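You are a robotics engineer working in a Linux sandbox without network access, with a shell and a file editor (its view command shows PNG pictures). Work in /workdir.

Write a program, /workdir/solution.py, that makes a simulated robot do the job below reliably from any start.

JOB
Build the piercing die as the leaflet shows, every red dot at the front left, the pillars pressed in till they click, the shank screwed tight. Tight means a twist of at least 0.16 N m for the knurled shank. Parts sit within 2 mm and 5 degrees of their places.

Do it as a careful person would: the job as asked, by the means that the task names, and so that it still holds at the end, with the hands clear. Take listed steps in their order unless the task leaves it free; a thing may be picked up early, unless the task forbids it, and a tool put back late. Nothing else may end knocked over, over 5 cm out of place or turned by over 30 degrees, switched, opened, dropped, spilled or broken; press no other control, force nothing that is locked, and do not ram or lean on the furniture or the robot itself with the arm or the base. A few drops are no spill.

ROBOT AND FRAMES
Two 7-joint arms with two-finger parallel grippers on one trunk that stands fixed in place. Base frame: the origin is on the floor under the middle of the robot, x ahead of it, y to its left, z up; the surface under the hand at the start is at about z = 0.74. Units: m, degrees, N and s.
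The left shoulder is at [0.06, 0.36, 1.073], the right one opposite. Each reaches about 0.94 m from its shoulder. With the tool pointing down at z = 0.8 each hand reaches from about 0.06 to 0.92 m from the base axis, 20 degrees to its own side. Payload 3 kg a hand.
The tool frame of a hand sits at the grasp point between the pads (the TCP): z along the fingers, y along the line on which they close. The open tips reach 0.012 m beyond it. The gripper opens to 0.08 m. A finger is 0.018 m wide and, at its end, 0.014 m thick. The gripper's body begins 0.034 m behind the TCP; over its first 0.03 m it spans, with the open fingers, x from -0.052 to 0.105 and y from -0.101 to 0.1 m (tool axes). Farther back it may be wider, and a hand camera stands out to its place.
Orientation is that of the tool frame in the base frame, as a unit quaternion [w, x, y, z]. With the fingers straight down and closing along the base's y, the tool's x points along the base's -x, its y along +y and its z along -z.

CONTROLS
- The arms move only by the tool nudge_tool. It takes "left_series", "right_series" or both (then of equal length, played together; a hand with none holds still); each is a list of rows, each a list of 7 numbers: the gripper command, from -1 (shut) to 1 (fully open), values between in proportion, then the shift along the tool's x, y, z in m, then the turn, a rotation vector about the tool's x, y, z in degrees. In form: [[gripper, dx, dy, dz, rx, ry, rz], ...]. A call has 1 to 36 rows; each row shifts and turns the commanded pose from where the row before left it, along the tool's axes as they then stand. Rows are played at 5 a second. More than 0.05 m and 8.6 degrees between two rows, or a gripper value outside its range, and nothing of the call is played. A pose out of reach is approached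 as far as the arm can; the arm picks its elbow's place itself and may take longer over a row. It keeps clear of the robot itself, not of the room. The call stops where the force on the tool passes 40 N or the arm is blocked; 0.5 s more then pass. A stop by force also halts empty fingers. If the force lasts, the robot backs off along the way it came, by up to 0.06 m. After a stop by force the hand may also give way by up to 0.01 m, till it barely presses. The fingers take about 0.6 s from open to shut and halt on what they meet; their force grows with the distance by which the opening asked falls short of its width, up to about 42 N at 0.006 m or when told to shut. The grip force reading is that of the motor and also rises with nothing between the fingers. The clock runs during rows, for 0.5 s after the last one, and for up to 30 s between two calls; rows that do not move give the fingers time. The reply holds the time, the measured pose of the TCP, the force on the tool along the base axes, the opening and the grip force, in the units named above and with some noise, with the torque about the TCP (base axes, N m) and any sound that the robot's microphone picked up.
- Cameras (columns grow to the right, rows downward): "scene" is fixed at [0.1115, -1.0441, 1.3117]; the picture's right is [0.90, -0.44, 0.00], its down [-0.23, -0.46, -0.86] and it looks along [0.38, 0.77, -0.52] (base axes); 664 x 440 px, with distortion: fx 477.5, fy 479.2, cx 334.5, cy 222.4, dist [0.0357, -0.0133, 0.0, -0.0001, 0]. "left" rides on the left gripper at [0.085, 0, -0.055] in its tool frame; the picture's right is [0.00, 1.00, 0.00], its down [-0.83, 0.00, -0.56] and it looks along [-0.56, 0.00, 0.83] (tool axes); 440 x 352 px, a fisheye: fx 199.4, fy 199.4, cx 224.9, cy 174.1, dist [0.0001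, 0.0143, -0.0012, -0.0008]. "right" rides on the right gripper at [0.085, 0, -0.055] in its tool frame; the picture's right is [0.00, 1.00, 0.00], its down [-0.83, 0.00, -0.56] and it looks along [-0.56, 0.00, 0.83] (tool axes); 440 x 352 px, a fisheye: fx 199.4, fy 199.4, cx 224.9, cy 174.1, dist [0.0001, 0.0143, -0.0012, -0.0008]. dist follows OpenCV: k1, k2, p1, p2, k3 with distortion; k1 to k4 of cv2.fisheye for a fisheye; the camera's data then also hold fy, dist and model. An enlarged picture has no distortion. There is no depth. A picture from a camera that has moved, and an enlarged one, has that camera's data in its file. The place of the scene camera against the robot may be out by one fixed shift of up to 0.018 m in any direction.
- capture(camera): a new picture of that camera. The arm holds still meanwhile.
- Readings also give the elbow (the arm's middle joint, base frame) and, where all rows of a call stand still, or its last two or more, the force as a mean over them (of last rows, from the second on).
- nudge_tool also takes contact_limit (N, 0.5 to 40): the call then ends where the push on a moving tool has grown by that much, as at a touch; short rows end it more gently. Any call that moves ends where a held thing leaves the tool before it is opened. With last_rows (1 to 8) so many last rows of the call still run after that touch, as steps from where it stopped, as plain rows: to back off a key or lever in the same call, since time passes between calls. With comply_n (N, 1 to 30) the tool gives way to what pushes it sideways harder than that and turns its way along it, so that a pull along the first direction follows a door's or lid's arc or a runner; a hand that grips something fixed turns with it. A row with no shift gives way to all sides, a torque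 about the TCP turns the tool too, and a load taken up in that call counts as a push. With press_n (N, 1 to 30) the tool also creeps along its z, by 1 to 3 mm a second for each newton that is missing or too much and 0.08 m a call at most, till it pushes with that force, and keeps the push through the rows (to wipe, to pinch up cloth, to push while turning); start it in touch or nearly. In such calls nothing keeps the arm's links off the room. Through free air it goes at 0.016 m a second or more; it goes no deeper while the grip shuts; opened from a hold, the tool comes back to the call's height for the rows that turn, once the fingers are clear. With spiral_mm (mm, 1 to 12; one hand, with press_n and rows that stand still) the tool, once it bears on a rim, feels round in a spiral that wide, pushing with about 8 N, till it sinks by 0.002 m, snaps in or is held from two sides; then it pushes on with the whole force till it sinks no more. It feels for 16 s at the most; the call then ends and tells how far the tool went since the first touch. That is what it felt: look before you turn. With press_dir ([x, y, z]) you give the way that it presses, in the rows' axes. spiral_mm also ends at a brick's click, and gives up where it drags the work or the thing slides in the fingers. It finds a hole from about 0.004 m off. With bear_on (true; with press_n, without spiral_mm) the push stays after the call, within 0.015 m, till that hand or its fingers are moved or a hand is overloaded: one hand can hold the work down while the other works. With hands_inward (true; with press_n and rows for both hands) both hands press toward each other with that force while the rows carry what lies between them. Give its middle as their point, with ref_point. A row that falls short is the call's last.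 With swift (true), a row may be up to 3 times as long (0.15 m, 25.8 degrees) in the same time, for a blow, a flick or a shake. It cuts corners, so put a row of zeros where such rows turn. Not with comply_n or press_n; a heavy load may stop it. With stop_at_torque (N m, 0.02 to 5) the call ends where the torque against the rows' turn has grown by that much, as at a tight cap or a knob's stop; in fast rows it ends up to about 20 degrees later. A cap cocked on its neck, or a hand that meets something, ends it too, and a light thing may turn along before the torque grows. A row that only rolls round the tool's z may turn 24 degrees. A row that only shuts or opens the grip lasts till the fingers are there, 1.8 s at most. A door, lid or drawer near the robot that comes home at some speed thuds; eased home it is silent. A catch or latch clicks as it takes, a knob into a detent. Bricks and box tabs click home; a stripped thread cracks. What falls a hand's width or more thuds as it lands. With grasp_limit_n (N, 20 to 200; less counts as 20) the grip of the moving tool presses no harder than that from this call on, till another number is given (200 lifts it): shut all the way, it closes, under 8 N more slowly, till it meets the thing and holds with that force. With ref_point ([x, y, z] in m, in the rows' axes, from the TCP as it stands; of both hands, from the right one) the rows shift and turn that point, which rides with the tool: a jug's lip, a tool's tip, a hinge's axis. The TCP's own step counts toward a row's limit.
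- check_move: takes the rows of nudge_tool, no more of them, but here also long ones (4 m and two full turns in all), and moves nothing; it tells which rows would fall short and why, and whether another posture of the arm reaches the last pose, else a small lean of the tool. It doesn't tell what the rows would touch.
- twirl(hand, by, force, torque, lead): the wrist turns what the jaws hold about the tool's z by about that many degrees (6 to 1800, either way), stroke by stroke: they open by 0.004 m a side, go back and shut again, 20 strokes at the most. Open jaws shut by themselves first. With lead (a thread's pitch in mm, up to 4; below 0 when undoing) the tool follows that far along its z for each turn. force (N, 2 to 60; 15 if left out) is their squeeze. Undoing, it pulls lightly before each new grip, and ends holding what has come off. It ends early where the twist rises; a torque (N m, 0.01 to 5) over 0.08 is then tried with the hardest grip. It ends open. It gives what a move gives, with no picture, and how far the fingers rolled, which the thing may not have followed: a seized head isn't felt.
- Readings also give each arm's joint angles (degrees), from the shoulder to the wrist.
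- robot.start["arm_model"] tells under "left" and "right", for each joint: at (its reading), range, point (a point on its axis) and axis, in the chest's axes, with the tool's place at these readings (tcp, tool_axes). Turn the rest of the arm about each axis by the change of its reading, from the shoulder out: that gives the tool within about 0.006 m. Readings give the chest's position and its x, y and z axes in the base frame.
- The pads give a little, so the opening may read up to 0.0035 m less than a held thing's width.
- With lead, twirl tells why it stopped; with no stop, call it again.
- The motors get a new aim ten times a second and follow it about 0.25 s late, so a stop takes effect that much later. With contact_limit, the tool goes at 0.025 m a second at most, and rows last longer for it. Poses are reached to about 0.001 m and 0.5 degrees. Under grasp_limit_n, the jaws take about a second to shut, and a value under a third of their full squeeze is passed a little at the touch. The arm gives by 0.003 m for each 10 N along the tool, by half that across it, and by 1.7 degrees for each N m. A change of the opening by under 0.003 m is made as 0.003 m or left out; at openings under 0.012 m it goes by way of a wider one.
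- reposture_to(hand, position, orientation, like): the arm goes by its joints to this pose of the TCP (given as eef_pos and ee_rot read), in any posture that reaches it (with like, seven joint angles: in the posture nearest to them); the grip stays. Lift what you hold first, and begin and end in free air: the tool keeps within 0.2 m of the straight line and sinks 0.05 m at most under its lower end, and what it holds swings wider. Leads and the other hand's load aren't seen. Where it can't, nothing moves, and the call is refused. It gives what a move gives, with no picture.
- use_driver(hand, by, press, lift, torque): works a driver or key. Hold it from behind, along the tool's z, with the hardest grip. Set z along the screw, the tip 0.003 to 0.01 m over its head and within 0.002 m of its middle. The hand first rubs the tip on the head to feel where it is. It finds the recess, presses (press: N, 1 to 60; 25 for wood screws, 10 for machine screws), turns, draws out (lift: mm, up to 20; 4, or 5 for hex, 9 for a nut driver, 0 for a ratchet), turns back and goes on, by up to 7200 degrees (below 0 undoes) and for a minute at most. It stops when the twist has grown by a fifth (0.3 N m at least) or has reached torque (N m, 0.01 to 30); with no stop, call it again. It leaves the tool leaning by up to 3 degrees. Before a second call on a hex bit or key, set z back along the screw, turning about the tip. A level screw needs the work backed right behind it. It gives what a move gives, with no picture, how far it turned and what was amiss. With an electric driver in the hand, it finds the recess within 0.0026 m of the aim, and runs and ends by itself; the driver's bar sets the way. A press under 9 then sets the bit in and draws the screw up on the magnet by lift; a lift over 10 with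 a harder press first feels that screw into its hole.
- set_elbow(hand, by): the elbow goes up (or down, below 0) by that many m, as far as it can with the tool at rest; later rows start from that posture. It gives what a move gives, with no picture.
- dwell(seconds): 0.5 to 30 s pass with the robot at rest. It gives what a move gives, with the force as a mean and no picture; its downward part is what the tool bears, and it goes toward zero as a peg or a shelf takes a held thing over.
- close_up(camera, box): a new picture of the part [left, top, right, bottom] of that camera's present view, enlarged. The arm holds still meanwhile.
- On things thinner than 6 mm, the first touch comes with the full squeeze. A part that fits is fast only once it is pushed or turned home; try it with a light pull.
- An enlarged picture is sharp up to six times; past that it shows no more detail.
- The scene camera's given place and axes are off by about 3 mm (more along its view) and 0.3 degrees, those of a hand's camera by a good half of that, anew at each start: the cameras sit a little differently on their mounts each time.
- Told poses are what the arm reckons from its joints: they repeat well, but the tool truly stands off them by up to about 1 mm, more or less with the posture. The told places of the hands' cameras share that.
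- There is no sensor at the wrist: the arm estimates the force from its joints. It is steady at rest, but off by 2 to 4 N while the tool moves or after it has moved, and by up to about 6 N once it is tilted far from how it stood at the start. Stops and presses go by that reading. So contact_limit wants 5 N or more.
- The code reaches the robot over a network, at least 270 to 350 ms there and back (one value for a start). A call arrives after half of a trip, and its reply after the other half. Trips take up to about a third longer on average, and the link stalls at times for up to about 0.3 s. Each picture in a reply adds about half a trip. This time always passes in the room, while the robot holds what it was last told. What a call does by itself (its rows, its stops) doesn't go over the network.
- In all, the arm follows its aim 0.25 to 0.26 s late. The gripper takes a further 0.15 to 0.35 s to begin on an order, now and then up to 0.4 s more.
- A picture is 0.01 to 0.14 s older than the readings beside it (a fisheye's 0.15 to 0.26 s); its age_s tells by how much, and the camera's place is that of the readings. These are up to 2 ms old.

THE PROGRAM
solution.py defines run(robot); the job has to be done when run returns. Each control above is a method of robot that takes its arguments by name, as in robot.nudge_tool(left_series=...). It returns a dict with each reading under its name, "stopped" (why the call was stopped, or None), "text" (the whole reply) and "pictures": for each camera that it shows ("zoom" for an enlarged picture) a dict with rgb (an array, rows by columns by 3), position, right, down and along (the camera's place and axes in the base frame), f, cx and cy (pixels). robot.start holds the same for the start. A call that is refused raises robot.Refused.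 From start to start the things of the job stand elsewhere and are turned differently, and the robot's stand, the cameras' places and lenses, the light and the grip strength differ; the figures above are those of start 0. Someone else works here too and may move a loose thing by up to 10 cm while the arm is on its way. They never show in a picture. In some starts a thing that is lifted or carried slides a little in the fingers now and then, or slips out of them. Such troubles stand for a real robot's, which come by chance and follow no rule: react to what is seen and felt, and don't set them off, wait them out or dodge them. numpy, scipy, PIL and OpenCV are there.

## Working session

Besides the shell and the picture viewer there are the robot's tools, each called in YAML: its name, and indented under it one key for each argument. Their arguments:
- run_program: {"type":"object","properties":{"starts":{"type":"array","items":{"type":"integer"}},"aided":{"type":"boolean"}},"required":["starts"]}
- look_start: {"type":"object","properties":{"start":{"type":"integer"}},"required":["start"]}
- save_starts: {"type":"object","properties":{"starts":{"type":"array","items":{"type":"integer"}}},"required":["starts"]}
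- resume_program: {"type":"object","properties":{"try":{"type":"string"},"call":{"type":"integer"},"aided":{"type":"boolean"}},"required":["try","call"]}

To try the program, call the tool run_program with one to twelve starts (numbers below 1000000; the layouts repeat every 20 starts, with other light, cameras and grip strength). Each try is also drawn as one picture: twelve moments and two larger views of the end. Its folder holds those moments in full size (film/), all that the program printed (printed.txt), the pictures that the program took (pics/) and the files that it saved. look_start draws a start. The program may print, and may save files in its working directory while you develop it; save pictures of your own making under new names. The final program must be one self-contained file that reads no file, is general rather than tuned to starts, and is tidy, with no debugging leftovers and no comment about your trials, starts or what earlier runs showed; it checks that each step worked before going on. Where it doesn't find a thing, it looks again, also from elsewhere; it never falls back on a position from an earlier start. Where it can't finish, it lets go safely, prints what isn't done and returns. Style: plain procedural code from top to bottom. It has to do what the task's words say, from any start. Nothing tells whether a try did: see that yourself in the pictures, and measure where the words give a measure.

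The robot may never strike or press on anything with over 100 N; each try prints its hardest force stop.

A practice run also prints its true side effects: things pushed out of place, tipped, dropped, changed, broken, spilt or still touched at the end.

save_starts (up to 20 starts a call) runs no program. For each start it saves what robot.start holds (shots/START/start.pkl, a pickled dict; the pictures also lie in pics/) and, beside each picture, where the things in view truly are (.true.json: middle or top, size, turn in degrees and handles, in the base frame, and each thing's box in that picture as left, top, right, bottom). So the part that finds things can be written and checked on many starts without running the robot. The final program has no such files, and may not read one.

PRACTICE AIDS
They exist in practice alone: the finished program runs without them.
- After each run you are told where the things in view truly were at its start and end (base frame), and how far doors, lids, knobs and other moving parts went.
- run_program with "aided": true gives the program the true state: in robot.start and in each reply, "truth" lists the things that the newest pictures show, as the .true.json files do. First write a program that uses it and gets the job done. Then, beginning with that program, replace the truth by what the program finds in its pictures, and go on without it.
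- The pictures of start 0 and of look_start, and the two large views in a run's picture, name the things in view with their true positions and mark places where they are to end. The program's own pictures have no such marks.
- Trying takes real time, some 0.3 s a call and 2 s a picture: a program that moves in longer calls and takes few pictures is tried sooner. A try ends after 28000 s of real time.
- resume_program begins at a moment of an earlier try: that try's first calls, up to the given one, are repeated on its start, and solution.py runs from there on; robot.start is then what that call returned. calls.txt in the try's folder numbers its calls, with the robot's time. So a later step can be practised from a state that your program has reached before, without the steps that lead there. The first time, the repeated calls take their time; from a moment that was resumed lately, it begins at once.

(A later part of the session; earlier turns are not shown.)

```bash
cd /workdir/dev; cat s4.py s5.py s6.py
```

```text
# ---------------------------------------------------------------- fitting shapes to pictures

def through_bores(thing, eye, points):
    """Which points the eye sees through a hole in the plate; all in the plate's frame."""
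    clear = np.zeros(len(points), bool)
    rays = (points - eye) / np.minimum(points[:, 2:] - eye[2], -1e-6)
    ends = [eye + rays * (np.maximum(z, points[:, 2:]) - eye[2]) for z in (0, thing["height"])]
    for x, y, radius in thing.get("bores", []):
        clear |= np.all([norm(end[:, :2] / MM - [x, y], axis=1) < radius - 1.6 for end in ends], axis=0)
    return clear


def in_sight(picture, points, own=None, others=THINGS):
    """Which points lie in the picture with nothing known before them."""
    pixels = project(picture, points)
    seen = (pixels > 3).all(1) & (pixels < np.array(picture["rgb"].shape[1::-1]) - 4).all(1)
    if not seen.any():
        return seen
    eye, middle = picture["pose"][:3, 3], points[seen].mean(0)
    ray, spread = middle - eye, norm(points[seen] - middle, axis=1).max()
    hand = {"pose": picture["tool"], "solids": hand_solids(picture["width"])[:8]}
    screens = [(hand, 0 if own and own["state"] == "held" else MM, 0)]
    for thing in others:
        away = thing["pose"][:3, 3] - eye
        aside = norm(away - ray * np.clip(away @ ray / (ray @ ray), 0, 1))
        if thing is not own and aside < spread + thing["radius"] + thing["height"]:
            screens.append((thing, 0.5 * MM, 0.3 * MM))
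    if own is not None:
        screens.append((own, -0.7 * MM, 5 * MM if "coils" in own else 1.2 * MM))
    for thing, grow, trim in screens:
        if seen.any():
            back = inv(thing["pose"])
            own_eye, own_points = apply(back, eye), apply(back, points[seen])
            hidden = blocked(thing["solids"], own_eye, own_points, grow, trim)
            if "bores" in thing and thing["state"] == "held" and thing is not own:
                hidden &= ~through_bores(thing, own_eye, own_points)
            seen[seen] = ~hidden
    return seen


def showing(pictures, point, reach):
    """The pictures that may show something within this reach of the point."""
    chosen = []
    for picture in pictures:
        depth = apply(inv(picture["pose"]), point)[2]
        half = np.array(picture["rgb"].shape[1::-1]) / 2
        if depth > 0.01 and (np.abs(project(picture, point) - half) < half + reach * picture["f"] / depth).all():
            chosen.append(picture)
    return chosen


def edges_in(picture, thing, others=THINGS):
    """The thing's edge points that the picture should show, in the thing's frame."""
    edges = [thing["edges"]]
    if thing["round"]:
        eye = apply(inv(thing["pose"]), picture["pose"][:3, 3])
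        if "coils" in thing:
            aside = np.cross(thing["coils"][:, 3:], thing["coils"][:, :3] - eye)
            aside = np.c_[2.4 * MM * aside / norm(aside, axis=1, keepdims=True), 0 * aside]
            edges = [thing["coils"] + aside, thing["coils"] - aside]
        for _, _, low, high, radius, _ in thing["solids"] / MM:
            if np.hypot(*eye[:2]) > 1.3 * radius * MM:
                for side in (-1, 1):
                    angle = np.arctan2(eye[1], eye[0]) + side * np.arccos(radius * MM / np.hypot(*eye[:2]))
                    x, y = radius * np.cos(angle), radius * np.sin(angle)
                    edges.append(line((x, y, low + 2), (x, y, high - 3), 2.5))
    edges = np.vstack(edges)
    return edges[in_sight(picture, apply(thing["pose"], edges[:, :3]), thing, others)]


def smooth(picture):
    if "smooth" not in picture:
        picture["smooth"] = cv2.GaussianBlur(16 * np.sqrt(picture["rgb"].astype(np.float32) + 8), (0, 0), 0.7)
    return picture["smooth"]


def pixels_and_normals(picture, pose, edges):
    pixels = project(picture, apply(pose, edges[:, :3]))
    along = project(picture, apply(pose, edges[:, :3] + 0.1 * MM * edges[:, 3:])) - pixels
    along /= norm(along, axis=1, keepdims=True) + 1e-12
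    return pixels, along[:, ::-1] * [1, -1]


def nearest_edges(picture, pixels, normals, blur):
    """For each pixel, how far along its normal the likeliest edge lies, and how much that counts."""
    steps = np.arange(-int(3 * blur) - 2.5, int(3 * blur) + 2.6, 0.5)
    profile = 0
    for aside in (-1.5, 0, 1.5):
        places = (pixels + aside * normals[:, ::-1] * [-1, 1])[:, None] + steps[:, None] * normals[:, None]
        profile = profile + cv2.remap(smooth(picture), places.astype(np.float32), None, cv2.INTER_CUBIC,
                                      borderMode=cv2.BORDER_REPLICATE) / 3
    slope = norm(profile[:, 2:] - profile[:, :-2], axis=2)
    before, peak, after = slope[:, :-2], slope[:, 1:-1], slope[:, 2:]
    offsets = steps[2:-2] + 0.25 * (before - after) / np.minimum(before - 2 * peak + after, -1e-6)
    strength = np.where((peak >= before) & (peak > after) & (peak > 2), peak / (peak + 8), 0)
    weights = strength * np.exp(-0.5 * np.minimum(np.abs(offsets) / blur, 9) ** 2)
    best = weights.argmax(1)[:, None]
    return np.take_along_axis(offsets, best, 1)[:, 0], np.take_along_axis(weights, best, 1)[:, 0]


def leverage(frame, points, forces):
    """How the misfits change with a small shift and turn of the frame that carries the points."""
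    forces = forces @ frame[:3, :3]
    return np.c_[forces, np.cross(apply(inv(frame), points), forces)]


def fit(things, pictures, play, pivot=None, reach=1.0 * MM, mount_play=None):
    """Move the things as one till their edges lie on those in the pictures. Returns how well they do, 0 to 1.

    play tells how far they may shift (mm) and turn (degrees) along the axes of the pivot. With mount_play
    the camera's seat on the hand is fitted too.
    """
    pairs = [(picture, thing) for thing in things
             for picture in showing(pictures, top_of(thing), thing["radius"] + thing["height"] / 2)]
    pivot = things[0]["pose"] if pivot is None else pivot
    units = np.tile(np.r_[[MM] * 3, [np.radians(1)] * 3], 2)
    play = np.r_[play, np.zeros(6) if mount_play is None else mount_play] * units
    moved, score = np.zeros(12), 0.0
    for count, share in enumerate((1, 0.7, 0.5, 0.35, 0.25, 0.15, 0.1, 0, 0, 0)):
        if count in (0, 4):
            shown = [edges_in(picture, thing) for picture, thing in pairs]
        matrix, target, counted = np.eye(12), -moved, []
        for (picture, thing), edges in zip(pairs, shown):
            if len(edges) < 6:
                continue
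            points = apply(thing["pose"], edges[:, :3])
            seen = apply(inv(picture["pose"]), points)
            scale = picture["f"] / seen[:, 2].mean()
            pixels, normals = pixels_and_normals(picture, thing["pose"], edges)
            offsets, weights = nearest_edges(picture, pixels, normals, max(max(share * reach, 0.15 * MM) * scale, 0.9))
            forces = np.c_[normals, -(normals * seen[:, :2]).sum(1) / seen[:, 2]] * picture["f"] / seen[:, 2:]
            forces = forces @ picture["pose"][:3, :3].T
            rates = np.c_[leverage(pivot, points, forces), -leverage(picture["pose"], points, forces)] * play
            trust = weights / (1 + (0.3 * MM * scale) ** 2)
            matrix += rates.T @ (rates * trust[:, None])
            target += rates.T @ (trust * offsets)
            counted.append(weights)
        if not counted:
            return 0.0
        step = np.linalg.solve(matrix, target)
        moved += step
        change = pivot @ twist((step * play)[:6]) @ inv(pivot)
        pivot = change @ pivot
        for thing in things:
            thing["pose"] = change @ thing["pose"]
        if mount_play is not None:
            for picture in pictures:
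                picture["pose"] = picture["pose"] @ twist((step * play)[6:])
        score = float(np.concatenate(counted).mean())
    return score


# ---------------------------------------------------------------- finding things

FAMILIES = [("lower shoe", "upper shoe", "die block", "stripper plate", "punch plate"), ("collar", "spring"),
            ("shank",), ("pillar",), ("rack",), ("dowel",),
            tuple(size + " button" for size in SIZES), tuple(size + " punch" for size in SIZES)]
# By how much each colour is bluer than the bench, at least and at most.
TINTS = {"blue": (0.33, 9), "steel": (0.06, 0.33), "black": (0.06, 0.33),
         "brass": (-9, -0.08), "yellow": (-9, -0.08), "wood": (-9, -0.08)}


def known(kind, state=None):
    return [thing for thing in THINGS if thing["kind"] == kind and state in (None, thing["state"])]


def lose(thing):
    THINGS[:] = [other for other in THINGS if other is not thing]
    thing["state"] = "loose"
    LOST.append(thing)


def regain(thing):
    LOST[:] = [other for other in LOST if other is not thing]
    THINGS.append(thing)


def missing():
    return [kind for kind in SHAPES if len(known(kind)) < 1 + (kind in TWICE)]


def grain(image):
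    """For each pixel the strength of its edge, from 0 to 1, with twice the edge's angle as its phase."""
    dx, dy = cv2.Sobel(image, -1, 1, 0, scale=1 / 8), cv2.Sobel(image, -1, 0, 1, scale=1 / 8)
    doubled = np.dstack([(dx * dx - dy * dy).sum(2), 2 * (dx * dy).sum(2)])
    return doubled / (norm(doubled, axis=2, keepdims=True) + 36)


def onto_plane(picture, pixels, z):
    """Where the rays through these pixels meet a level plane."""
    slopes = (np.atleast_2d(pixels) - picture["centre"]) / picture["f"]
    rays = np.c_[slopes, np.ones(len(slopes))] @ picture["pose"][:3, :3].T
    eye = picture["pose"][:3, 3]
    return eye + rays * (z - eye[2]) / np.minimum(rays[:, 2:], -0.05)


def coarse(picture, point, cell):
    """The picture blurred to the size of a cell at that point, and its grain."""
    pixels = max(cell * picture["f"] / norm(point - picture["pose"][:3, 3]), 1)
    pixels = 1.5 ** round(np.log(pixels) / np.log(1.5))
    if pixels not in picture:
        image = cv2.GaussianBlur(smooth(picture), (0, 0), 0.4 * pixels)
        picture[pixels] = image, grain(image * pixels)
    return picture[pixels]


def from_above(picture, image, corner, size, cell, z):
    """An image of the picture's size laid onto a level plane, with columns along x and rows along y."""
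    back = inv(picture["pose"])
    lens = np.array([[picture["f"], 0, picture["centre"][0]], [0, picture["f"], picture["centre"][1]], [0, 0, 1]])
    plane = lens @ np.c_[back[:3, :2] * cell, apply(back, [*corner, z])]
    return cv2.warpPerspective(image, plane, tuple(size), flags=cv2.INTER_LINEAR | cv2.WARP_INVERSE_MAP)


def blank(picture):
    return np.ones(picture["rgb"].shape[:2], np.float32)


def paint_out(picture, mask, points):
    if apply(inv(picture["pose"]), points)[:, 2].min() > 0.01:
        cv2.fillConvexPoly(mask, cv2.convexHull(project(picture, points).round().astype(np.int32)), 0)


def unexplained(picture):
    """1 where the picture's rings are not those of a known thing."""
    mask = blank(picture)
    for thing in THINGS:
        if thing["round"]:
            rims = [ring(thing["radius"] / MM + 1.5, z)[:, :3] for z in (0, thing["height"] / MM)]
            paint_out(picture, mask, apply(thing["pose"], np.vstack(rims)))
        for x, y, radius in thing.get("holes", []):
            paint_out(picture, mask, apply(thing["pose"], ring(radius + 1.5, thing["height"] / MM, x, y)[:, :3]))
    return mask


def ring_places(pictures, radius, z, cell=1.25 * MM):
    """The places where the pictures agree on a level ring of about this radius, best first."""
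    reach = int(radius / cell) + 4
    spot = np.arange(-reach, reach + 1) + 1j * np.arange(-reach, reach + 1)[:, None]
    kernel = np.exp(-(np.abs(spot) - radius / cell) ** 2 / 1.5) * np.exp(2j * np.angle(spot))
    kernel /= np.abs(kernel).sum()
    spans = np.array([onto_plane(picture, np.array([(0, 0), (1, 0), (0, 1), (1, 1)]) * picture["rgb"].shape[1::-1], z)
                      for picture in pictures])[..., :2].clip([0.1, -1.1], [1.1, 0.8])
    low = spans.min((0, 1))
    total, views = np.zeros((2, *((spans.max((0, 1)) - low) / cell).astype(int)[::-1] + 1), np.float32)
    for picture, span in zip(pictures, spans):
        first, last = (((end - low) / cell).astype(int) for end in (span.min(0), span.max(0)))
        if (last - first).min() < 2 * reach:
            continue
        layers = np.dstack([coarse(picture, np.r_[span.mean(0), z], cell)[0], unexplained(picture)])
        layers, inside = (from_above(picture, image, low + first * cell, last - first, cell, z)
                          for image in (layers, blank(picture)))
        edges = grain(layers[..., :3].copy()) * layers[..., 3:]
        answer = cv2.filter2D(edges[..., 0], -1, kernel.real) + cv2.filter2D(edges[..., 1], -1, kernel.imag)
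        inside = cv2.erode(inside, np.ones((2 * reach - 3,) * 2), borderValue=0)
        window = np.s_[first[1]:last[1], first[0]:last[0]]
        total[window] += cv2.GaussianBlur(cv2.dilate(answer, np.ones((3, 3))), (0, 0), 1) * inside
        views[window] += inside
    agreed = total / (views + 0.5)
    rows, columns = np.nonzero((agreed >= cv2.dilate(agreed, np.ones((reach, reach)))) & (agreed > 0.12))
    return [np.r_[low + cell * np.array([columns[i], rows[i]]), z] for i in np.argsort(-agreed[rows, columns])]


def best_pose(thing, pictures, poses, cell, others=THINGS):
    """Put the thing at that one of the poses where its edges, read at the cell's size, show best. Returns how well."""
    total, count, middle = np.zeros(len(poses)), 10, poses[:, :3, 3].mean(0)
    thing["pose"] = poses[len(poses) // 2]
    for picture in showing(pictures, middle + thing["height"] / 2 * thing["pose"][:3, 2],
                           thing["radius"] + thing["height"] / 2 + np.ptp(poses[:, 0, 3]) / 4):
        edges = edges_in(picture, thing, others) if thing["round"] else thing["edges"][::4]
        edges = edges[::len(edges) // 100 + 1]
        if len(edges):
            points, along = (part @ poses[:, :3, :3].transpose(0, 2, 1) for part in (edges[:, :3], edges[:, 3:]))
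            points = points + poses[:, None, :3, 3]
            pixels = project(picture, points)
            dx, dy = np.moveaxis(project(picture, points + 0.1 * MM * along) - pixels, 2, 0)
            found = cv2.remap(coarse(picture, middle, cell)[1], pixels.astype(np.float32), None, cv2.INTER_LINEAR)
            total -= ((found[..., 0] * (dx * dx - dy * dy) + found[..., 1] * 2 * dx * dy) / (dx * dx + dy * dy + 1e-12)).sum(1)
            count += len(edges)
    thing["pose"] = poses[total.argmax()]
    return total.max() / count


def hues(picture):
    """The picture's colours against the bench's."""
    return np.log(smooth(picture) / ARM[picture["hand"]]["bench"])


def colours_at(picture, points):
    return cv2.remap(hues(picture), project(picture, points)[None].astype(np.float32), None, cv2.INTER_NEAREST)[0]


def has_its_colour(thing, pictures):
    points = apply(thing["pose"], thing["face"])
    samples = []
    for picture in showing(pictures, top_of(thing), thing["radius"]):
        seen = points[in_sight(picture, points, thing)]
        if len(seen):
            depths = (0, 6, 12, 18) if thing["colour"] in ("brass", "yellow") else (0,)
            samples += [colours_at(picture, seen - depth * MM * thing["pose"][:3, 2]) for depth in depths]
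    if not samples:
        return False
    red, green, blue = np.vstack(samples).T
    tint, light, warmth = np.median(blue - red), np.median(green), np.percentile(red - green, 75)
    thing["DEBUG_colour"] = np.round([tint, light, warmth], 3)  # DEBUG
    low, high = TINTS[thing["colour"]]
    return low < tint < high and {"blue": True, "steel": light > -0.13, "black": light < 0.02,
                                  "brass": warmth > 0.04, "yellow": warmth <= 0.04}[thing["colour"]]


def red_dots(picture):
    red, green, blue = np.moveaxis(hues(picture), 2, 0)
    _, _, stats, middles = cv2.connectedComponentsWithStats(((red - green > 0.1) & (blue - green > 0.03)).astype(np.uint8))
    return [middle for (_, _, w, h, area), middle in zip(stats[1:], middles[1:])
            if area > 20 and area > 0.55 * w * h and 0.4 < w / h < 2.5]


def is_free(point, but=""):
    """Whether no known thing, but for those of one kind, takes up this point."""
    return all(distance_to(thing["solids"], apply(inv(thing["pose"]), [point]))[0] > 2 * MM
               for thing in THINGS if thing["kind"] != but)


def is_at_hand(place):
    """Whether the place lies on the stretch of bench round the lower shoe."""
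    dx, dy = place[:2] - known("lower shoe")[0]["pose"][:2, 3]
    return -0.28 < dx < 0.42 and abs(dy) < 0.72


def swung_round(kind, pictures, place, anchor):
    """A flat thing that has its anchor point above that place, turned as the pictures show it."""
    thing = new_thing(kind, np.eye(4))
    poses = [standing(*place[:2], yaw) @ shift(-anchor[0], -anchor[1]) for yaw in np.arange(0, 360, 1.2)]
    best_pose(thing, pictures, np.array(poses), 2.5 * MM)
    return thing


def guesses(family, pictures):
    """Lists of things that might be there, one list for each place."""
    if SHAPES[family[0]]["round"]:
        places, top = [], IN_RACK.get(family[0], SHAPES[family[0]]["height"])
        for kind in filter(missing().count, family):
            rings = ring_places(pictures, norm(SHAPES[kind]["edges"][0, :2]) + 0.3 * MM, TABLE + top - 0.5 * MM)
            rings = [place for place in rings if is_at_hand(place)
                     and is_free(np.r_[place[:2], TABLE + 4 * MM], "rack" * (kind in IN_RACK))
                     and not (kind == "dowel" and is_free(np.r_[place[:2], TABLE + 20 * MM], "leaflet"))]
            places += [place for place in rings[:8] if all(norm(place - old) > 3 * MM for old in places)]
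        return [[new_thing(kind, standing(*place[:2], z=TABLE + IN_RACK.get(kind, SHAPES[kind]["height"])
                                          - SHAPES[kind]["height"])) for kind in family] for place in places]
    if family == ("rack",):
        return [[swung_round("rack", pictures, top_of(thing), (75 * MM, 0))] for thing in known("shank") + known("pillar")]
    lists, places = [], []
    for picture in pictures:
        for pixel in red_dots(picture):
            place = onto_plane(picture, pixel, TABLE + 16 * MM)[0]
            if is_free(np.r_[place[:2], TABLE + 4 * MM]) and all(norm(place - old) > 15 * MM for old in places):
                places.append(place)
                lists.append([swung_round(kind, pictures, onto_plane(picture, pixel, TABLE + SHAPES[kind]["height"])[0],
                                          SHAPES[kind]["dot"]) for kind in family if kind in missing()])
    return lists


def grid_poses(pose, reach, step):
    steps = np.arange(-round(reach / step), round(reach / step) + 1) * step
    poses = np.tile(pose, (len(steps) ** 2, 1, 1))
    poses[:, :2, 3] += np.dstack(np.meshgrid(steps, steps)).reshape(-1, 2)
    return poses


def take_stock(pictures, wanted=None):
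    """Add the missing things that the pictures show."""
    for family in FAMILIES:
        if not set(family) & set(missing()) & set(wanted or SHAPES):
            continue
        winners = []
        for things in guesses(family, pictures):
            rated = [(fit([thing], pictures, [3, 3, 0, 0, 0, 1.5], reach=3 * MM), thing) for thing in things
                     if thing["kind"] == "rack" or has_its_colour(thing, pictures)]
            DEBUG_rated(things, rated)  # DEBUG
            winners += sorted(rated, key=lambda entry: -entry[0])[:1]
        for score, thing in sorted(winners, key=lambda entry: -entry[0]):
            spot = apply(thing["pose"], [0, 0, 0.85 * thing["height"]])
            if thing["kind"] == "rack":
                spot = apply(thing["pose"], [0, 18 * MM, 20 * MM])
            if score > 0.25 and thing["kind"] in missing() and is_free(spot):
                thing["DEBUG_score"] = score  # DEBUG
                THINGS.append(thing)


def find_leaflet(pictures, cell=3 * MM):
    """Add the leaflet, found by its foot: a straight pale edge of known length behind the lower shoe."""
    corner, size = known("lower shoe")[0]["pose"][:2, 3] + [0.03, -0.51], np.array([130, 340])
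    pale, views = np.zeros((2, *size[::-1]), np.float32)
    for picture in pictures:
        red, _, blue = np.moveaxis(hues(picture), 2, 0)
        pale += from_above(picture, np.float32(blue - red > 0.08) - 0.5, corner, size, cell, TABLE)
        views += from_above(picture, blank(picture), corner, size, cell, TABLE)
    pale /= views + 0.3
    spot = (np.arange(-85, 86) + 1j * np.arange(-85, 86)[:, None]) * cell / MM
    best = (0.0, None)
    for yaw in np.arange(-36, 36.1, 1.0):
        turned = spot * np.exp(-1j * np.radians(yaw))
        board = (np.abs(turned.real - 10) < 10) & (np.abs(turned.imag) < 210)
        border = (np.abs(turned.real) < 20) & (np.abs(turned.imag) < 240) & ~board
        answer = cv2.filter2D(pale, -1, board / board.sum() - border / border.sum(), borderType=cv2.BORDER_CONSTANT)
        row, column = np.unravel_index(answer.argmax(), answer.shape)
        best = max(best, (answer.max(), (*(corner + cell * np.array([column, row])), yaw)), key=lambda entry: entry[0])
    if best[0] > 0.4:
        THINGS.append(new_thing("leaflet", standing(*best[1]) @ turn("y", 30), "fixed"))
        THINGS[-1]["DEBUG_score"] = best[0]  # DEBUG


# ---------------------------------------------------------------- keeping clear

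def skin_of(solids, spacing):
    """Points spread over the solids' faces."""
    points = []
    for x, y, low, high, a, b in solids:
        spans = ((x - a, x + a), (y - (b or a), y + (b or a)), (low, high))
        grid = np.stack(np.meshgrid(*[np.linspace(*span, int(np.ptp(span) / spacing) + 2) for span in spans]), -1)
        outer = np.ones(grid.shape[:3], bool)
        outer[1:-1, 1:-1, 1:-1] = False
        grid = grid[outer]
        if not b:
            away = grid[:, :2] - [x, y]
            grid[:, :2] = [x, y] + away * a / np.maximum(norm(away, axis=1, keepdims=True), a)
        points.append(grid)
    return np.vstack(points)


PARKS = {hand: tool_pose([0.36, 0.6 * side, 1.1]) for hand, side in SIDE.items()}
TALLEST_LOOSE = 60 * MM
BODY_SKIN = np.vstack([skin_of(hand_solids(0)[6:11], 11 * MM), skin_of(hand_solids(0)[11:], 25 * MM)])
FINGER_SKIN = skin_of(hand_solids(0)[[1, 3, 5]], 5 * MM)


def hand_skin(gap):
    finger = FINGER_SKIN + [0, gap / 2, 0]
    return np.vstack([finger, finger * [1, -1, 1], BODY_SKIN])


def clearance(points, skip=(), enough=30 * MM):
    """How far the points stay from all known things, each taken with the room under it."""
    nearest = enough
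    for thing in THINGS:
        if thing["state"] == "held" or any(thing is other for other in skip):
            continue
        upright = thing["pose"][2, 2] > 0.99
        reach = 1.2 * thing["radius"] + nearest + (0 if upright else thing["height"])
        near = points[(np.abs(points[:, :2] - thing["pose"][:2, 3]) < reach).all(1)]
        if len(near):
            solids = thing["solids"] - [0, 0, upright, 0, 0, 0]
            nearest = min(nearest, distance_to(solids, apply(inv(thing["pose"]), near)).min())
    return nearest


def room_for(hand, pose, floor=TABLE):
    """The clearance of the hand and of what it holds, a level floor included."""
    arm = ARM[hand]
    points = hand_skin(arm["gap"])
    if arm["held"]:
        points = np.vstack([points, apply(arm["grip"], skin_of(arm["held"]["solids"], 8 * MM))])
    points = apply(pose, points)
    return min(clearance(points), points[:, 2].min() - floor)


def polar(hand, pose):
    """A tool pose as distance and heading from the shoulder, height, lean and the wrist's turn."""
    away, angle = pose[:3, 3] - ARM[hand]["points"][0], heading(hand, pose)
    facing = turn("z", -angle) @ pose
    lean = np.cross(UP, -facing[:3, 2])
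    lean *= np.arccos(np.clip(-facing[2, 2], -1, 1)) / max(norm(lean), 1e-9)
    middle = -45 * SIDE[hand]
    spin = middle + wrap(yaw_of(twist(np.r_[0, 0, 0, -lean]) @ facing) - middle)
    return np.array([np.hypot(*away[:2]), angle, pose[2, 3], *lean[:2], spin])


def from_polar(hand, values):
    distance, angle, z, lean_x, lean_y, spin = values
    return (shift(*ARM[hand]["points"][0][:2], z) @ turn("z", angle) @ twist([distance, 0, 0, lean_x, lean_y, 0])
            @ tool_pose([0, 0, 0], spin))


def travel(hand, goal):
    """Go round the shoulder to the goal, over the things on the bench; with a load slowly and low."""
    start, loaded = ARM[hand]["aim"], bool(ARM[hand]["held"])
    first, last = polar(hand, start), polar(hand, goal)
    change = np.abs(last - first)
    count = int(max(np.hypot(change[0], np.radians(change[1]) * max(first[0], last[0])) / 0.018,
                    (change[1] + change[5] + np.degrees(np.hypot(*change[3:5]))) / 6)) + 1
    ways = first + np.linspace(0, 1, count + 1)[:, None] * (last - first)
    ways[:, 2] = min(first[2], last[2]) if loaded else ways[:, 2]
    wanted = np.clip(min(room_for(hand, start), room_for(hand, goal)) - 0.5 * MM, 8 * MM, 14 * MM)
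    for values in ways[1:-1]:
        while values[2] < 1.25 and room_for(hand, from_polar(hand, values), TABLE + TALLEST_LOOSE * (not loaded)) < wanted:
            values[2] += 0.008
    ways[[0, -1], 2] = first[2], last[2]
    ways[:, 2] = maximum_filter1d(ways[:, 2], 5)
    path = [from_polar(hand, values) for values in ways[::1 if loaded else 2]] + [from_polar(hand, ways[-1]), goal]
    path = [pose for before, pose in zip([start] + path, path) if np.abs(pose - before).max() > 1e-6] or [goal]
    stopped = move(hand, *path, step=0.02 if loaded else 0.045)
    if stopped == SHORT:
        move(hand, lifted(ARM[hand]["aim"], max(PARKS[hand][2, 3] - ARM[hand]["aim"][2, 3], 0)), step=0.02)
        if ARM[hand]["aim"][2, 3] > 0.98:
            reposture(hand, PARKS[hand])
    if stopped:
        raise Trouble(f"the {hand} hand was stopped on its way: {stopped}")


def is_askew(hand):
    """Whether the arm has drifted far from its usual posture."""
    usual = posture(hand, ARM[hand]["aim"])
    return usual is None or np.abs(joints_of(hand) - usual).max() > 30


def reposture(hand, pose):
    """Go by the joints to a pose high in free air, into the arm's usual posture there."""
    usual = posture(hand, pose)
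    x, y, z, w = Rotation.from_matrix(pose[:3, :3]).as_quat().tolist()
    try:
        if usual is not None:
            take_in(hand, ROBOT.reposture_to(hand=hand, position=pose[:3, 3].tolist(), orientation=[w, x, y, z],
                                             like=usual.round(1).tolist()), 1)
        print("  reposture", hand, usual is not None and usual.round(), joints_of(hand).round(), DEBUG_six(inv(pose) @ measured(hand)), READ["time"], READ["stopped"])  # DEBUG
    except ROBOT.Refused as refusal:
        print(f"The {hand} arm keeps its posture: {refusal}")


def park(hand):
    if np.abs(ARM[hand]["aim"] - PARKS[hand]).max() > 0.02:
        travel(hand, PARKS[hand])
        if is_askew(hand):
            reposture(hand, PARKS[hand])
```

```bash
cd /workdir/dev; cat s7.py s7b.py s8.py
```

```text
# ---------------------------------------------------------------- looking round

def go_above(hand, x, y):
    """Bring the hand's camera high above a point of the bench, or as near to that as it gets."""
    pose = tool_pose([x + 0.07, y, 1.07], 0, 10)
    away = np.r_[pose[:2, 3] - ARM[hand]["points"][0][:2], 0]
    park(OTHER[hand])
    for step in (0, 2, -2, 4, -4, 6, -6, 8, -8, *range(-10, -60, -3)):
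        goal = shift(*(step * 0.01 * away / norm(away))) @ pose
        if strain(hand, goal) < 0.8:
            travel(hand, goal)
            return


def nearer_hand(y):
    return "left" if y > 0 else "right"


def learn_bench_colour(pictures):
    for hand in {picture["hand"] for picture in pictures}:
        pixels = [smooth(picture)[::8, ::8].reshape(-1, 3) for picture in pictures if picture["hand"] == hand]
        ARM[hand]["bench"] = np.median(np.vstack(pixels), 0)


def sweep(places):
    """Pictures of the bench before and behind each place, taken with the nearer hand."""
    pictures = []
    for x, y in sorted(places, key=lambda place: nearer_hand(place[1])):
        go_above(nearer_hand(y), x, y)
        pictures += [photo(nearer_hand(y), around([x + ahead, y, TABLE], 0.21)) for ahead in (-0.09, 0.13)]
    return pictures


def bench_places(stagger):
    x, y = known("lower shoe")[0]["pose"][:2, 3]
    return ([(x - 0.15, y + along + stagger) for along in np.arange(-0.5, 0.61, 0.2)]
            + [(x + 0.05, y + along - stagger) for along in np.arange(0.6, -0.61, -0.2)])


def calibrate(hand):
    """Find how the camera sits on the hand, by turning it round a hole of the lower shoe at two heights."""
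    shoe = known("lower shoe")[0]
    hole = apply(shoe["pose"], [-76 * MM * SIDE[hand], 0, shoe["height"]])
    facing = shift(*hole) @ turn("z", heading(hand, shift(*hole)))
    spins = -45 * SIDE[hand] + np.array([-115, 0, 115])
    for lean in range(0, 41, 5):
        poses = [facing @ turn("y", -lean) @ tool_pose([0, 0, height], spin)
                 for height, order in ((0.17, 1), (0.06 + lean * MM, -1)) for spin in spins[::order]]
        if max(strain(hand, pose) for pose in poses) < 0.7:
            break
    park(OTHER[hand])
    pictures = []
    for pose in poses:
        while room_for(hand, pose) < 15 * MM or apply(pose, hand_skin(ARM[hand]["gap"]))[:, 2].min() < TABLE + 0.07:
            pose = lifted(pose, 10 * MM)
        travel(hand, pose)
        pictures.append(photo(hand, around(hole, 0.05)))
    for reach in (5 * MM, 2 * MM, 1 * MM):
        score = fit([shoe], pictures, [4, 4, 0, 0, 0, 1], reach=reach, mount_play=[3, 3, 3, 0.25, 0.25, 0.25])
    ARM[hand].update(mount=inv(pictures[0]["told"]) @ pictures[0]["pose"], shoe=shoe["pose"])
    print(hand, "lean", lean, "score", round(score, 2), DEBUG_six(ARM[hand]["mount"]), DEBUG_six(shoe["pose"]))  # DEBUG
    return score


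def survey():
    """Find everything on the bench and calibrate both hand cameras."""
    for hand in SIDE:
        move(hand, lifted(ARM[hand]["aim"], max(0.0, 1.08 - ARM[hand]["aim"][2, 3])))
    pictures = []
    for place in ((0.52, -0.2), (0.55, -0.4), (0.52, 0.05), (0.36, -0.1), (0.66, -0.2), (0.5, 0.3), (0.5, -0.65)):
        if not known("lower shoe"):
            pictures += sweep([place])
            learn_bench_colour(pictures)
            take_stock(pictures, ["lower shoe"])
    if not known("lower shoe"):
        raise Trouble("the lower shoe is not to be found")
    known("lower shoe")[0]["state"] = "fixed"
    pictures += sweep(bench_places(0.0))
    learn_bench_colour(pictures)
    find_leaflet(pictures)
    take_stock(pictures, ["pillar"])
    for hand in SIDE:
        calibrate(hand)
    for picture in pictures:
        picture["pose"] = picture["told"] @ ARM[picture["hand"]]["mount"]
    THINGS[:] = known("lower shoe") + known("leaflet")
    take_stock(pictures)
    for stagger in (0.1, 0.05):
        if missing():
            pictures += sweep(bench_places(stagger))
            if not known("leaflet"):
                find_leaflet(pictures)
            take_stock(pictures)
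    for rack in known("rack"):
        rack["state"] = "fixed"
    for kind in SHAPES:
        if kind not in ("rack", "leaflet"):
            LOST.extend(new_thing(kind, known("lower shoe")[0]["pose"]) for _ in range(1 + (kind in TWICE) - len(known(kind))))
    print("stock", missing(), [(t["kind"], t["pose"][:2, 3].round(3).tolist(), round(t["DEBUG_score"], 2)) for t in THINGS])  # DEBUG


# ---------------------------------------------------------------- finding a thing that was moved or has fallen

def terrain(points, ball=0.0):
    """How high a ball's lowest point comes to rest at each point, on the bench or on what stands there."""
    heights = np.full(len(points), TABLE)
    for thing in THINGS:
        near = (np.abs(points[:, :2] - thing["pose"][:2, 3]) < 1.2 * thing["radius"] + ball).all(1)
        if thing["state"] != "held" and thing["pose"][2, 2] > 0.95 and near.any():
            own = apply(inv(thing["pose"]), np.c_[points[near, :2], np.full(near.sum(), thing["pose"][2, 3])])
            for x, y, _, high, a, b in thing["solids"]:
                gap = np.maximum(distance_to([(x, y, -1, 1, a, b)], own), 0)
                top = thing["pose"][2, 3] + high + np.sqrt(np.maximum(ball ** 2 - gap ** 2, 0)) - ball
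                heights[near] = np.maximum(heights[near], np.where(gap <= ball, top, TABLE))
    return heights


def tinted(picture, colour):
    """Two masks: where the picture has this colour, and where no known thing could account for that."""
    red, _, blue = np.moveaxis(hues(picture), 2, 0)
    low, high = TINTS[colour]
    telling = blank(picture)
    for thing in THINGS:
        alike = TINTS[thing.get("colour", colour)] == TINTS[colour]
        for solid in thing["solids"] + np.array([0, 0, 0, 1, 1.5, 0]) * MM:
            if alike:
                paint_out(picture, telling, apply(thing["pose"], skin_of([solid], max(solid[4:].max() / 3, 5 * MM))))
        if not alike and thing.get("colour") == "blue":
            corners = corners_of(thing)[:8]
            for wall in ((0, 1, 2, 3), (4, 5, 6, 7), (0, 1, 4, 5), (2, 3, 6, 7)):
                middle = corners[list(wall)].mean(0)
                facing = (picture["pose"][:3, 3] - middle) @ (middle - middle_of(thing)) > 0
                rim = corners[list(wall if facing else wall[1::2])]
                paint_out(picture, telling, np.vstack([around(corner, 2 * MM) for corner in rim]))
        for x, y, radius in thing.get("holes", []):
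            paint_out(picture, telling, apply(thing["pose"], ring(radius + 1, thing["height"] / MM, x, y)[:, :3]))
    mask = np.float32((blue - red > low) & (blue - red < high)) * telling
    mask = cv2.morphologyEx(cv2.morphologyEx(mask, cv2.MORPH_OPEN, np.ones((3, 3))), cv2.MORPH_CLOSE, np.ones((5, 5)))
    return mask, telling


def resting_place(picture, pixel, height):
    """Where a point that shows at this pixel would be, if it is this high over what lies under it."""
    ray = np.vstack([onto_plane(picture, pixel, TABLE + height + z * MM) for z in range(140, -1, -2)])
    return ray[np.argmax(ray[:, 2] < terrain(ray) + height + MM)]


def stray_places(thing, pictures):
    """The places where a patch of about the round thing's colour and size shows, each with its doubtfulness."""
    places = []
    for picture in pictures:
        mask = tinted(picture, thing["colour"])[0]
        _, _, stats, middles = cv2.connectedComponentsWithStats(np.uint8(mask))
        for (left, top, width, height, area), pixel in zip(stats[1:], middles[1:]):
            scale = picture["f"] / apply(inv(picture["pose"]), onto_plane(picture, pixel, TABLE))[0, 2]
            share = area / (scale ** 2 * thing["width"] * thing["height"])
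            inside = min(left, top) > 0 and left + width < mask.shape[1] and top + height < mask.shape[0]
            if inside and 0.1 < share < 3 and max(width, height) < 1.5 * scale * (thing["height"] + thing["width"]):
                places.append((0.15 * abs(np.log(share / 0.9)), resting_place(picture, pixel, thing["radius"])))
    for plate in THINGS:
        if "dot" in plate and TINTS[plate["colour"]] == TINTS[thing["colour"]]:
            places += [(0.4, apply(plate["pose"], [x * (plate["radius"] - 0.03), 0, plate["height"] + thing["radius"]]))
                       for x in np.linspace(-1, 1, int(plate["radius"] / 0.02))]
    return places


def stray_dots(thing, pictures):
    """The places of the red dots that belong to no known plate."""
    places = []
    for picture in pictures:
        dots = [project(picture, apply(other["pose"], other["dot"])) for other in THINGS if "dot" in other]
        places += [(0, resting_place(picture, pixel, thing["height"])) for pixel in red_dots(picture)
                   if all(norm(pixel - dot) > 6 for dot in dots)]
    return places


def overlap(thing, pictures, masks):
    """How well the round thing's outline agrees with the patch of its colour: 0 to 1, a half if that tells nothing."""
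    shares = []
    for picture, (mask, telling) in zip(pictures, masks):
        outside = blank(picture)
        for solid in thing["solids"]:
            paint_out(picture, outside, apply(thing["pose"], skin_of([solid], 4 * MM)))
        inside, patch = 1 - outside, mask * (cv2.erode(outside, np.ones((25, 25))) == 0)
        untold = (inside * (1 - telling)).sum()
        shares.append(((patch * inside).sum() + 0.5 * untold) / (np.maximum(patch, inside).sum() + 1))
    return float(np.mean(shares))


def at_rest(thing, poses, yaw):
    """These poses of a part that lies toward yaw, raised and tilted so that they rest on what is under them."""
    reach = max(thing["height"] / 2 - 0.7 * thing["radius"], MM)
    along = np.array([np.cos(np.radians(yaw)), np.sin(np.radians(yaw)), 0])
    steps = np.linspace(0.05, 1, int(reach / 0.008) + 2) * reach
    middles = poses[:, :3, 3] + poses[:, :3, 2] * thing["height"] / 2
    back, front = (terrain((middles[:, None] + side * steps[:, None] * along).reshape(-1, 3), thing["radius"] - 2.5 * MM)
                   .reshape(len(poses), -1) - TABLE for side in (-1, 1))
    slopes = ((front[:, None] - back[..., None]) / (steps + steps[:, None])).reshape(len(poses), -1)
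    rises = np.repeat(back, len(steps), 1) + slopes * np.repeat(steps, len(steps))
    best = np.arange(len(poses)), rises.argmax(1)
    tilts = Rotation.from_rotvec(np.arctan(slopes[best])[:, None] * np.cross(along, UP)).as_matrix()
    rested = poses.copy()
    rested[:, :3, :3] = tilts @ poses[:, :3, :3]
    rested[:, :3, 3] = middles + rises[best][:, None] * UP - rested[:, :3, 2] * thing["height"] / 2
    return rested


def round_guesses(thing, pictures, place):
    """The likeliest poses of a round thing near a place: standing, sunk in a hole or lying."""
    reach, step = 18 * MM + thing["height"] / 4, 1.2 * MM + thing["height"] / 100
    upright = grid_poses(standing(*place[:2]), reach + thing["height"] / 4, step)
    upright[:, 2, 3] = terrain(upright[:, :3, 3])
    holes = [apply(other["pose"], [x * MM, y * MM, other["height"]]) for other in THINGS
             for x, y, radius in other.get("bores", []) if radius * MM > thing["solids"][0, 4]]
    sunk = [shift(*hole[:2], z) for hole in holes if norm((hole - place)[:2]) < reach + thing["height"] / 4
            for z in np.arange(TABLE, hole[2], 2 * MM)]
    found = []
    for poses in [upright] + [np.array(sunk)] * bool(sunk):
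        best_pose(thing, pictures, poses, step, ())
        found.append(thing["pose"])
    rated = []
    for yaw in np.arange(0, 360 if len(thing["solids"]) > 1 else 180, np.degrees(3 * step / (thing["height"] + 0.01))):
        poses = at_rest(thing, grid_poses(lying(thing["kind"], *place[:2], yaw), reach, step), yaw)
        rated.append((best_pose(thing, pictures, poses, step, ()), thing["pose"]))
    best = [pose for _, pose in sorted(rated, key=lambda entry: -entry[0])[:4]]
    return found + best + [flipped(thing, pose) for pose in best if thing["kind"] == "pillar"]


def flat_guesses(thing, pictures, place):
    """The likeliest poses of a plate whose dot is near a place, level on the bench or propped on something."""
    picture, found = pictures[0], []
    pixel = min(red_dots(picture) + [np.array([-999, -999])], key=lambda pixel: norm(pixel - project(picture, place)))
    for heights, pitches, rolls in (((0,), (0,), (0,)), (range(0, 49, 8), (-16, -8, 0, 8, 16), (-24, -12, 0, 12, 24))):
        rated = []
        for height in heights:
            dot = onto_plane(picture, pixel, TABLE + thing["height"] + height * MM)[0]
            for lean in [turn("y", pitch) @ turn("x", roll) @ shift(*-thing["dot"]) for pitch in pitches for roll in rolls]:
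                poses = np.array([shift(*dot) @ turn("z", yaw) for yaw in np.arange(0, 360, 1.2)]) @ lean
                rated.append((best_pose(thing, pictures, poses, 2.5 * MM), thing["pose"]))
        found += [pose for _, pose in sorted(rated, key=lambda entry: -entry[0])[:3]]
    return found


def flipped(thing, pose):
    return pose @ shift(z=thing["height"]) @ turn("x", 180)


def settle(thing):
    """Take a thing that is all but level, on the bench or on something, to be just so."""
    middle, axis = middle_of(thing), thing["pose"][:3, 2]
    floor = terrain(middle[None])[0]
    if is_lying(thing):
        rest = lying(thing["kind"], *middle[:2], np.degrees(np.arctan2(axis[1], axis[0])), floor)
    else:
        rest = standing(*middle[:2], yaw_of(thing["pose"]), floor)
    miss = apply(rest, [0, 0, thing["height"] / 2])[2] - middle[2]
    if abs(miss) < 3.5 * MM and norm(rest[:3, 2] - axis) < 2.5 * MM / max(thing["height"] / 2, thing["radius"]):
        thing["pose"] = rest


def rate_poses(thing, pictures, poses, play):
    """Fit the thing from each of the poses and leave it at the best. Returns how good that is."""
    masks, rated = thing["round"] and [tinted(picture, thing["colour"]) for picture in pictures], []
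    for pose in poses:
        thing["pose"] = pose
        for near in (2.5 * MM, 1.2 * MM):
            score = fit([thing], pictures, play, pivot=shift(*middle_of(thing)), reach=near)
        cover = overlap(thing, pictures, masks) if masks else 0.5
        cover = cover if is_lying(thing) or thing["colour"] != "steel" else min(2 * cover, 0.6)
        rated.append((score * (0.5 + cover), thing["pose"]))
        print("   guess", round(score, 2), round(cover, 2), (middle_of(thing) * 1000).round(1), thing["pose"][:3, 2].round(2))  # DEBUG
    score, thing["pose"] = max(rated, key=lambda entry: entry[0])
    return score


def inspect(thing, place, former=None):
    """Look closely at a place from two sides. Returns how surely the thing is there, and gives it the pose."""
    hand, pictures = nearer_hand(place[1]), []
    reach = thing["height"] / 2 + 0.04 if thing["round"] else thing["radius"] * 2
    for aside in (-0.08, 0.08):
        go_above(hand, place[0] - aside / 3, place[1] + aside)
        pictures.append(photo(hand, around(place, reach)))
    if former is not None:
        score = rate_poses(thing, pictures, [former], [2, 2, 0, 0, 0, 0])
    else:
        poses = (round_guesses if thing["round"] else flat_guesses)(thing, pictures, place)
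        score = rate_poses(thing, pictures, poses, [2, 2, 2, 3, 3, 3])
        settle(thing)
    DEBUG_mark("inspect " + thing["kind"], thing); DEBUG_LOG[-1]["place"] = place  # DEBUG
    print("  inspect", (place * 1000).round(), round(score, 2), READ["time"])  # DEBUG
    return score


def search(thing):
    """Find a lost thing again: where it stood, then round where it was last seen, then on the whole bench."""
    last, best = middle_of(thing), (0.0, None)
    if thing["kind"] in IN_RACK and "stood" in thing:
        best = inspect(thing, apply(thing["stood"], [0, 0, thing["height"] / 2]), thing["stood"]), thing["pose"]
    rounds = [last[:2]], around(last, 0.13)[:, :2], bench_places(0.0), bench_places(0.1)
    for places, enough, limit in zip(rounds, (0.48, 0.48, 0.42, 0.38), (0.4, 0.6, 1.5, 1.5)):
        if best[0] > enough:
            break
        tried = []
        strays = (stray_places if thing["round"] else stray_dots)(thing, sweep(places))
        for doubt, place in sorted(((doubt + norm(place - last), place) for doubt, place in strays), key=lambda entry: entry[0]):
            if best[0] < 0.48 and doubt < limit and len(tried) < 7 and is_at_hand(place) \
                    and all(norm(place - old) > 0.02 for old in tried):
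                tried.append(place)
                best = max(best, (inspect(thing, place), thing["pose"]), key=lambda entry: entry[0])
    if best[0] > 0.34:
        thing["pose"] = best[1]
        regain(thing)
    else:
        thing.update(pose=shift(*last), sought=True)
    print("  search", thing["kind"], round(best[0], 2), DEBUG_six(thing["pose"]))  # DEBUG
# ---------------------------------------------------------------- choosing a grip

# For each part: how far down from its top the fingers may take it, and how far above its seat they may let go.
HOLDS = {"dowel": ((16, 10), 8), "button": ((18, 10), 12), "pillar": ((30,), 0), "collar": ((20, 12), 65),
         "spring": ((22, 14), 40), "punch": ((18, 10), 16), "shank": ((28,), 0), "block": ((14, 8, 4), 2),
         "plate": ((9, 7), 2), "shoe": ((22, 14), 2)}


def tips_beyond(thing, pitch):
    """How far the fingers reach down beyond the grasp point at this pitch: their corners, or on a round part's axis."""
    c, s = np.cos(np.radians(pitch)), abs(np.sin(np.radians(pitch)))
    return (min(12 / c, 8 / (s + 1e-9)) if thing["round"] and not is_lying(thing) else 12 * c + 9 * s) * MM


def side_grips(thing):
    """Grips on a lying part. The cheap ones, across its foot, leave its top free for the other hand."""
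    found = []
    foot = min(thing["height"] / 2, thing["height"] - 24 * MM)
    radius = next(solid[4] for solid in thing["solids"] if solid[3] > foot)
    for rank, beyond in enumerate((min(radius - 1.8 * MM, 11 * MM), min(radius - 3.2 * MM, 7 * MM))):
        for pitch in (0, 10, -10, 20, -20, 30, -30, 40, -40):
            reach = shift(z=beyond - tips_beyond(thing, pitch)) @ turn("y", pitch)
            ways = [(0 if pitch >= 0 else 6, foot, 0, 2 * radius, 0)]
            ways += [(6, thing["height"] / 2, yaw, 2 * radius, 0) for yaw in (0, 180)]
            if thing["height"] < 0.06:
                ways += [(8, thing["height"] / 2, yaw, thing["height"], x) for yaw in (90, -90) for x in (0, 6 * MM, -6 * MM)]
            for cost, along, yaw, width, x in ways:
                pose = shift(z=along) @ turn("y", 90) @ turn("z", yaw) @ shift(x) @ reach
                found.append((cost + 2 * rank + (abs(pitch) / 15) ** 1.5 + 100 * abs(x), pose, width))
    return found


def top_grips(thing):
    found = []
    heavy = {"shoe": 3.0, "block": 1.0}.get(last_word(thing), 0.5)
    offsets = (0,) if thing["round"] else (0, -11, 11, -22, 22, -33, 33)
    for rank, depth in enumerate(depth for depth in HOLDS[last_word(thing)][0] if depth * MM < thing["height"]):
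        for pitch in (0, 8, -8, 16, -16, 24, -24, 32, -32, 40, -40):
            z = thing["height"] - depth * MM + tips_beyond(thing, pitch)
            cost = 3 * rank + (abs(pitch) / 12) ** 1.5 + 0.1 * (pitch < 0) + 8 * (thing["kind"] == "shank" and pitch != 0)
            found += [(cost + heavy * (offset / 14) ** 2, tool_pose([offset * MM, 0, z], yaw, pitch), thing["width"])
                      for offset in offsets for yaw in ((0,) if thing["round"] else (0, 180))]
    return found


def spins_of(thing, pose):
    """The poses in which the thing is the same as in this one."""
    if not thing["round"]:
        return [pose]
    if abs(pose[2, 2]) > 0.5:
        return [pose @ turn("z", yaw) for yaw in range(0, 360, 15)]
    ends = [pose, flipped(thing, pose)] if last_word(thing) in EITHER_END_UP else [pose]
    return [end @ turn("z", np.degrees(np.arctan2(-end[2, 1], -end[2, 0]))) for end in ends]


def reach_cost(hand, pose, rise):
    worst = strain(hand, pose)
    worst = max([worst] + [strain(hand, lifted(pose, share * rise)) for share in (0.5, 1) if worst < 0.97])
    return 3 * worst ** 2 if worst < 0.97 else np.inf


def tight_cost(room, least):
    return np.inf if room < least else 4 * (1 - min(room / (14 * MM), 1)) ** 2


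def cheapest(hand, options, rise, limit):
    """Of options (cost, tool pose, ...), the cheapest once the arm's reach is counted in."""
    best = (limit,)
    for cost, pose, *rest in sorted(options, key=lambda entry: entry[0]):
        if cost < best[0]:
            cost += reach_cost(hand, pose, rise)
            best = min(best, (cost, pose, *rest), key=lambda entry: entry[0])
    return best if len(best) > 1 else None


def ways_to_take(hand, thing, grip, width):
    options = []
    for frame in spins_of(thing, thing["pose"]):
        pose = frame @ grip
        for spare, cost in ((9 * MM, 0), (5.5 * MM, 1), (3 * MM, 3)):
            points = apply(pose, hand_skin(width + 2 * spare))
            if points[:, 2].min() > TABLE + 0.5 * MM and clearance(points, [t for t in THINGS if t is not thing]) > 2.5 * MM:
                cost += tight_cost(clearance(points, [thing]), 1.5 * MM) + 0.002 * abs(polar(hand, pose)[5])
                options.append((cost, pose, width + 2 * spare))
    return options


def ways_to_seat(hand, thing, grip, width, seat, slack=0.0):
    options = []
    if thing["kind"] == "shank" and seat[2, 3] > TABLE + 0.1 and tilt_of(grip @ turn("y", 180)) > 3:
        return options
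    for frame in spins_of(thing, seat):
        points = apply(frame @ grip, hand_skin(width + 8 * MM))
        for fall in (*range(0, 20, 2), *range(20, 70, 4)):
            if fall > HOLDS[last_word(thing)][1] * (seat[2, 3] > TABLE + 4 * MM and seat[2, 2] > 0.9):
                break
            if clearance(points + fall * MM * UP, [thing]) > 1.5 * MM - slack and points[:, 2].min() > TABLE + 0.5 * MM - slack:
                room = clearance(points + (fall + 12) * MM * UP, [thing])
                cost = tight_cost(room, 5 * MM - slack) + 0.2 * np.sqrt(fall) + 0.002 * abs(polar(hand, frame @ grip)[5])
                options.append((cost, frame @ grip, fall * MM))
                break
    return options


def plan_for(thing, seats, rise):
    """The best way to take the thing so that it can be put at one of the seats, or None; a lying part needs no seat."""
    best = {"cost": 30.0}
    for cost, grip, width in sorted((side_grips if is_lying(thing) else top_grips)(thing), key=lambda entry: entry[0]):
        for hand in SIDE:
            own = cost + (hand == "left")
            taking = own < best["cost"] and cheapest(hand, ways_to_take(hand, thing, grip, width), 0.09, best["cost"] - own)
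            if not taking:
                continue
            seating = (0, grip, 0) if is_lying(thing) else cheapest(
                hand, [way for seat in seats for way in ways_to_seat(hand, thing, grip, width, seat)],
                rise, best["cost"] - own - taking[0])
            if seating:
                best = {"cost": own + taking[0] + seating[0], "hand": hand, "thing": thing, "grip": grip,
                        "width": width, "take": taking[1], "gap": taking[2]}
    return best if "hand" in best else None


def way_from_grip(hand, seats, rise):
    """For the held part the best of these seats, turned as suits the hand, and its fall from there; or None."""
    arm = ARM[hand]
    ways = [way for seat in seats
            for way in ways_to_seat(hand, arm["held"], inv(arm["grip"]), arm["width"], seat, slack=1.2 * MM)]
    best = cheapest(hand, ways, rise, 99)
    return best and (best[1] @ arm["grip"], best[2])


def plan_meeting(hand):
    """Poses for the hand that holds a part crosswise and for the other one to take it by its top, or None."""
    arm, other = ARM[hand], OTHER[hand]
    thing, skin = arm["held"], hand_skin(arm["held"]["width"] + 14 * MM)
    grips = []
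    for depth in (26, 20, 16, 13, 11, 9, 7):
        if depth <= HOLDS[last_word(thing)][0][0] and len(grips) < 6:
            poses = [arm["grip"] @ tool_pose([0, 0, thing["height"] + (12 - depth) * MM], yaw) for yaw in range(0, 360, 20)]
            grips = [pose for pose in poses if distance_to(hand_solids(arm["width"]), apply(pose, skin)).min() > 2.5 * MM]
    x = known("lower shoe")[0]["pose"][0, 3]
    for z in np.arange(0.82, 1.05, 0.02):
        options = []
        for place in [(x - back, y, z) for back in (0.1, 0.14) for y in (0, -0.07, 0.07)]:
            for pose in [tool_pose(place, -SIDE[hand] * yaw, pitch) for yaw in (90, 70) for pitch in (-45, -55)]:
                if room_for(hand, pose) > 15 * MM and strain(hand, pose) < 0.5:
                    for grip in grips:
                        ends = [pose @ grip, pose @ grip @ shift(z=-0.06)]
                        points = np.vstack([apply(end, skin) for end in ends])
                        if min(clearance(points), points[:, 2].min() - TABLE) > 15 * MM:
                            options.append((0.002 * abs(polar(other, ends[0])[5] + 45 * SIDE[other]), ends[0], pose))
        best = cheapest(other, options, 0.04, 0.9)
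        if best:
            return best[2], best[1]
    return None
```

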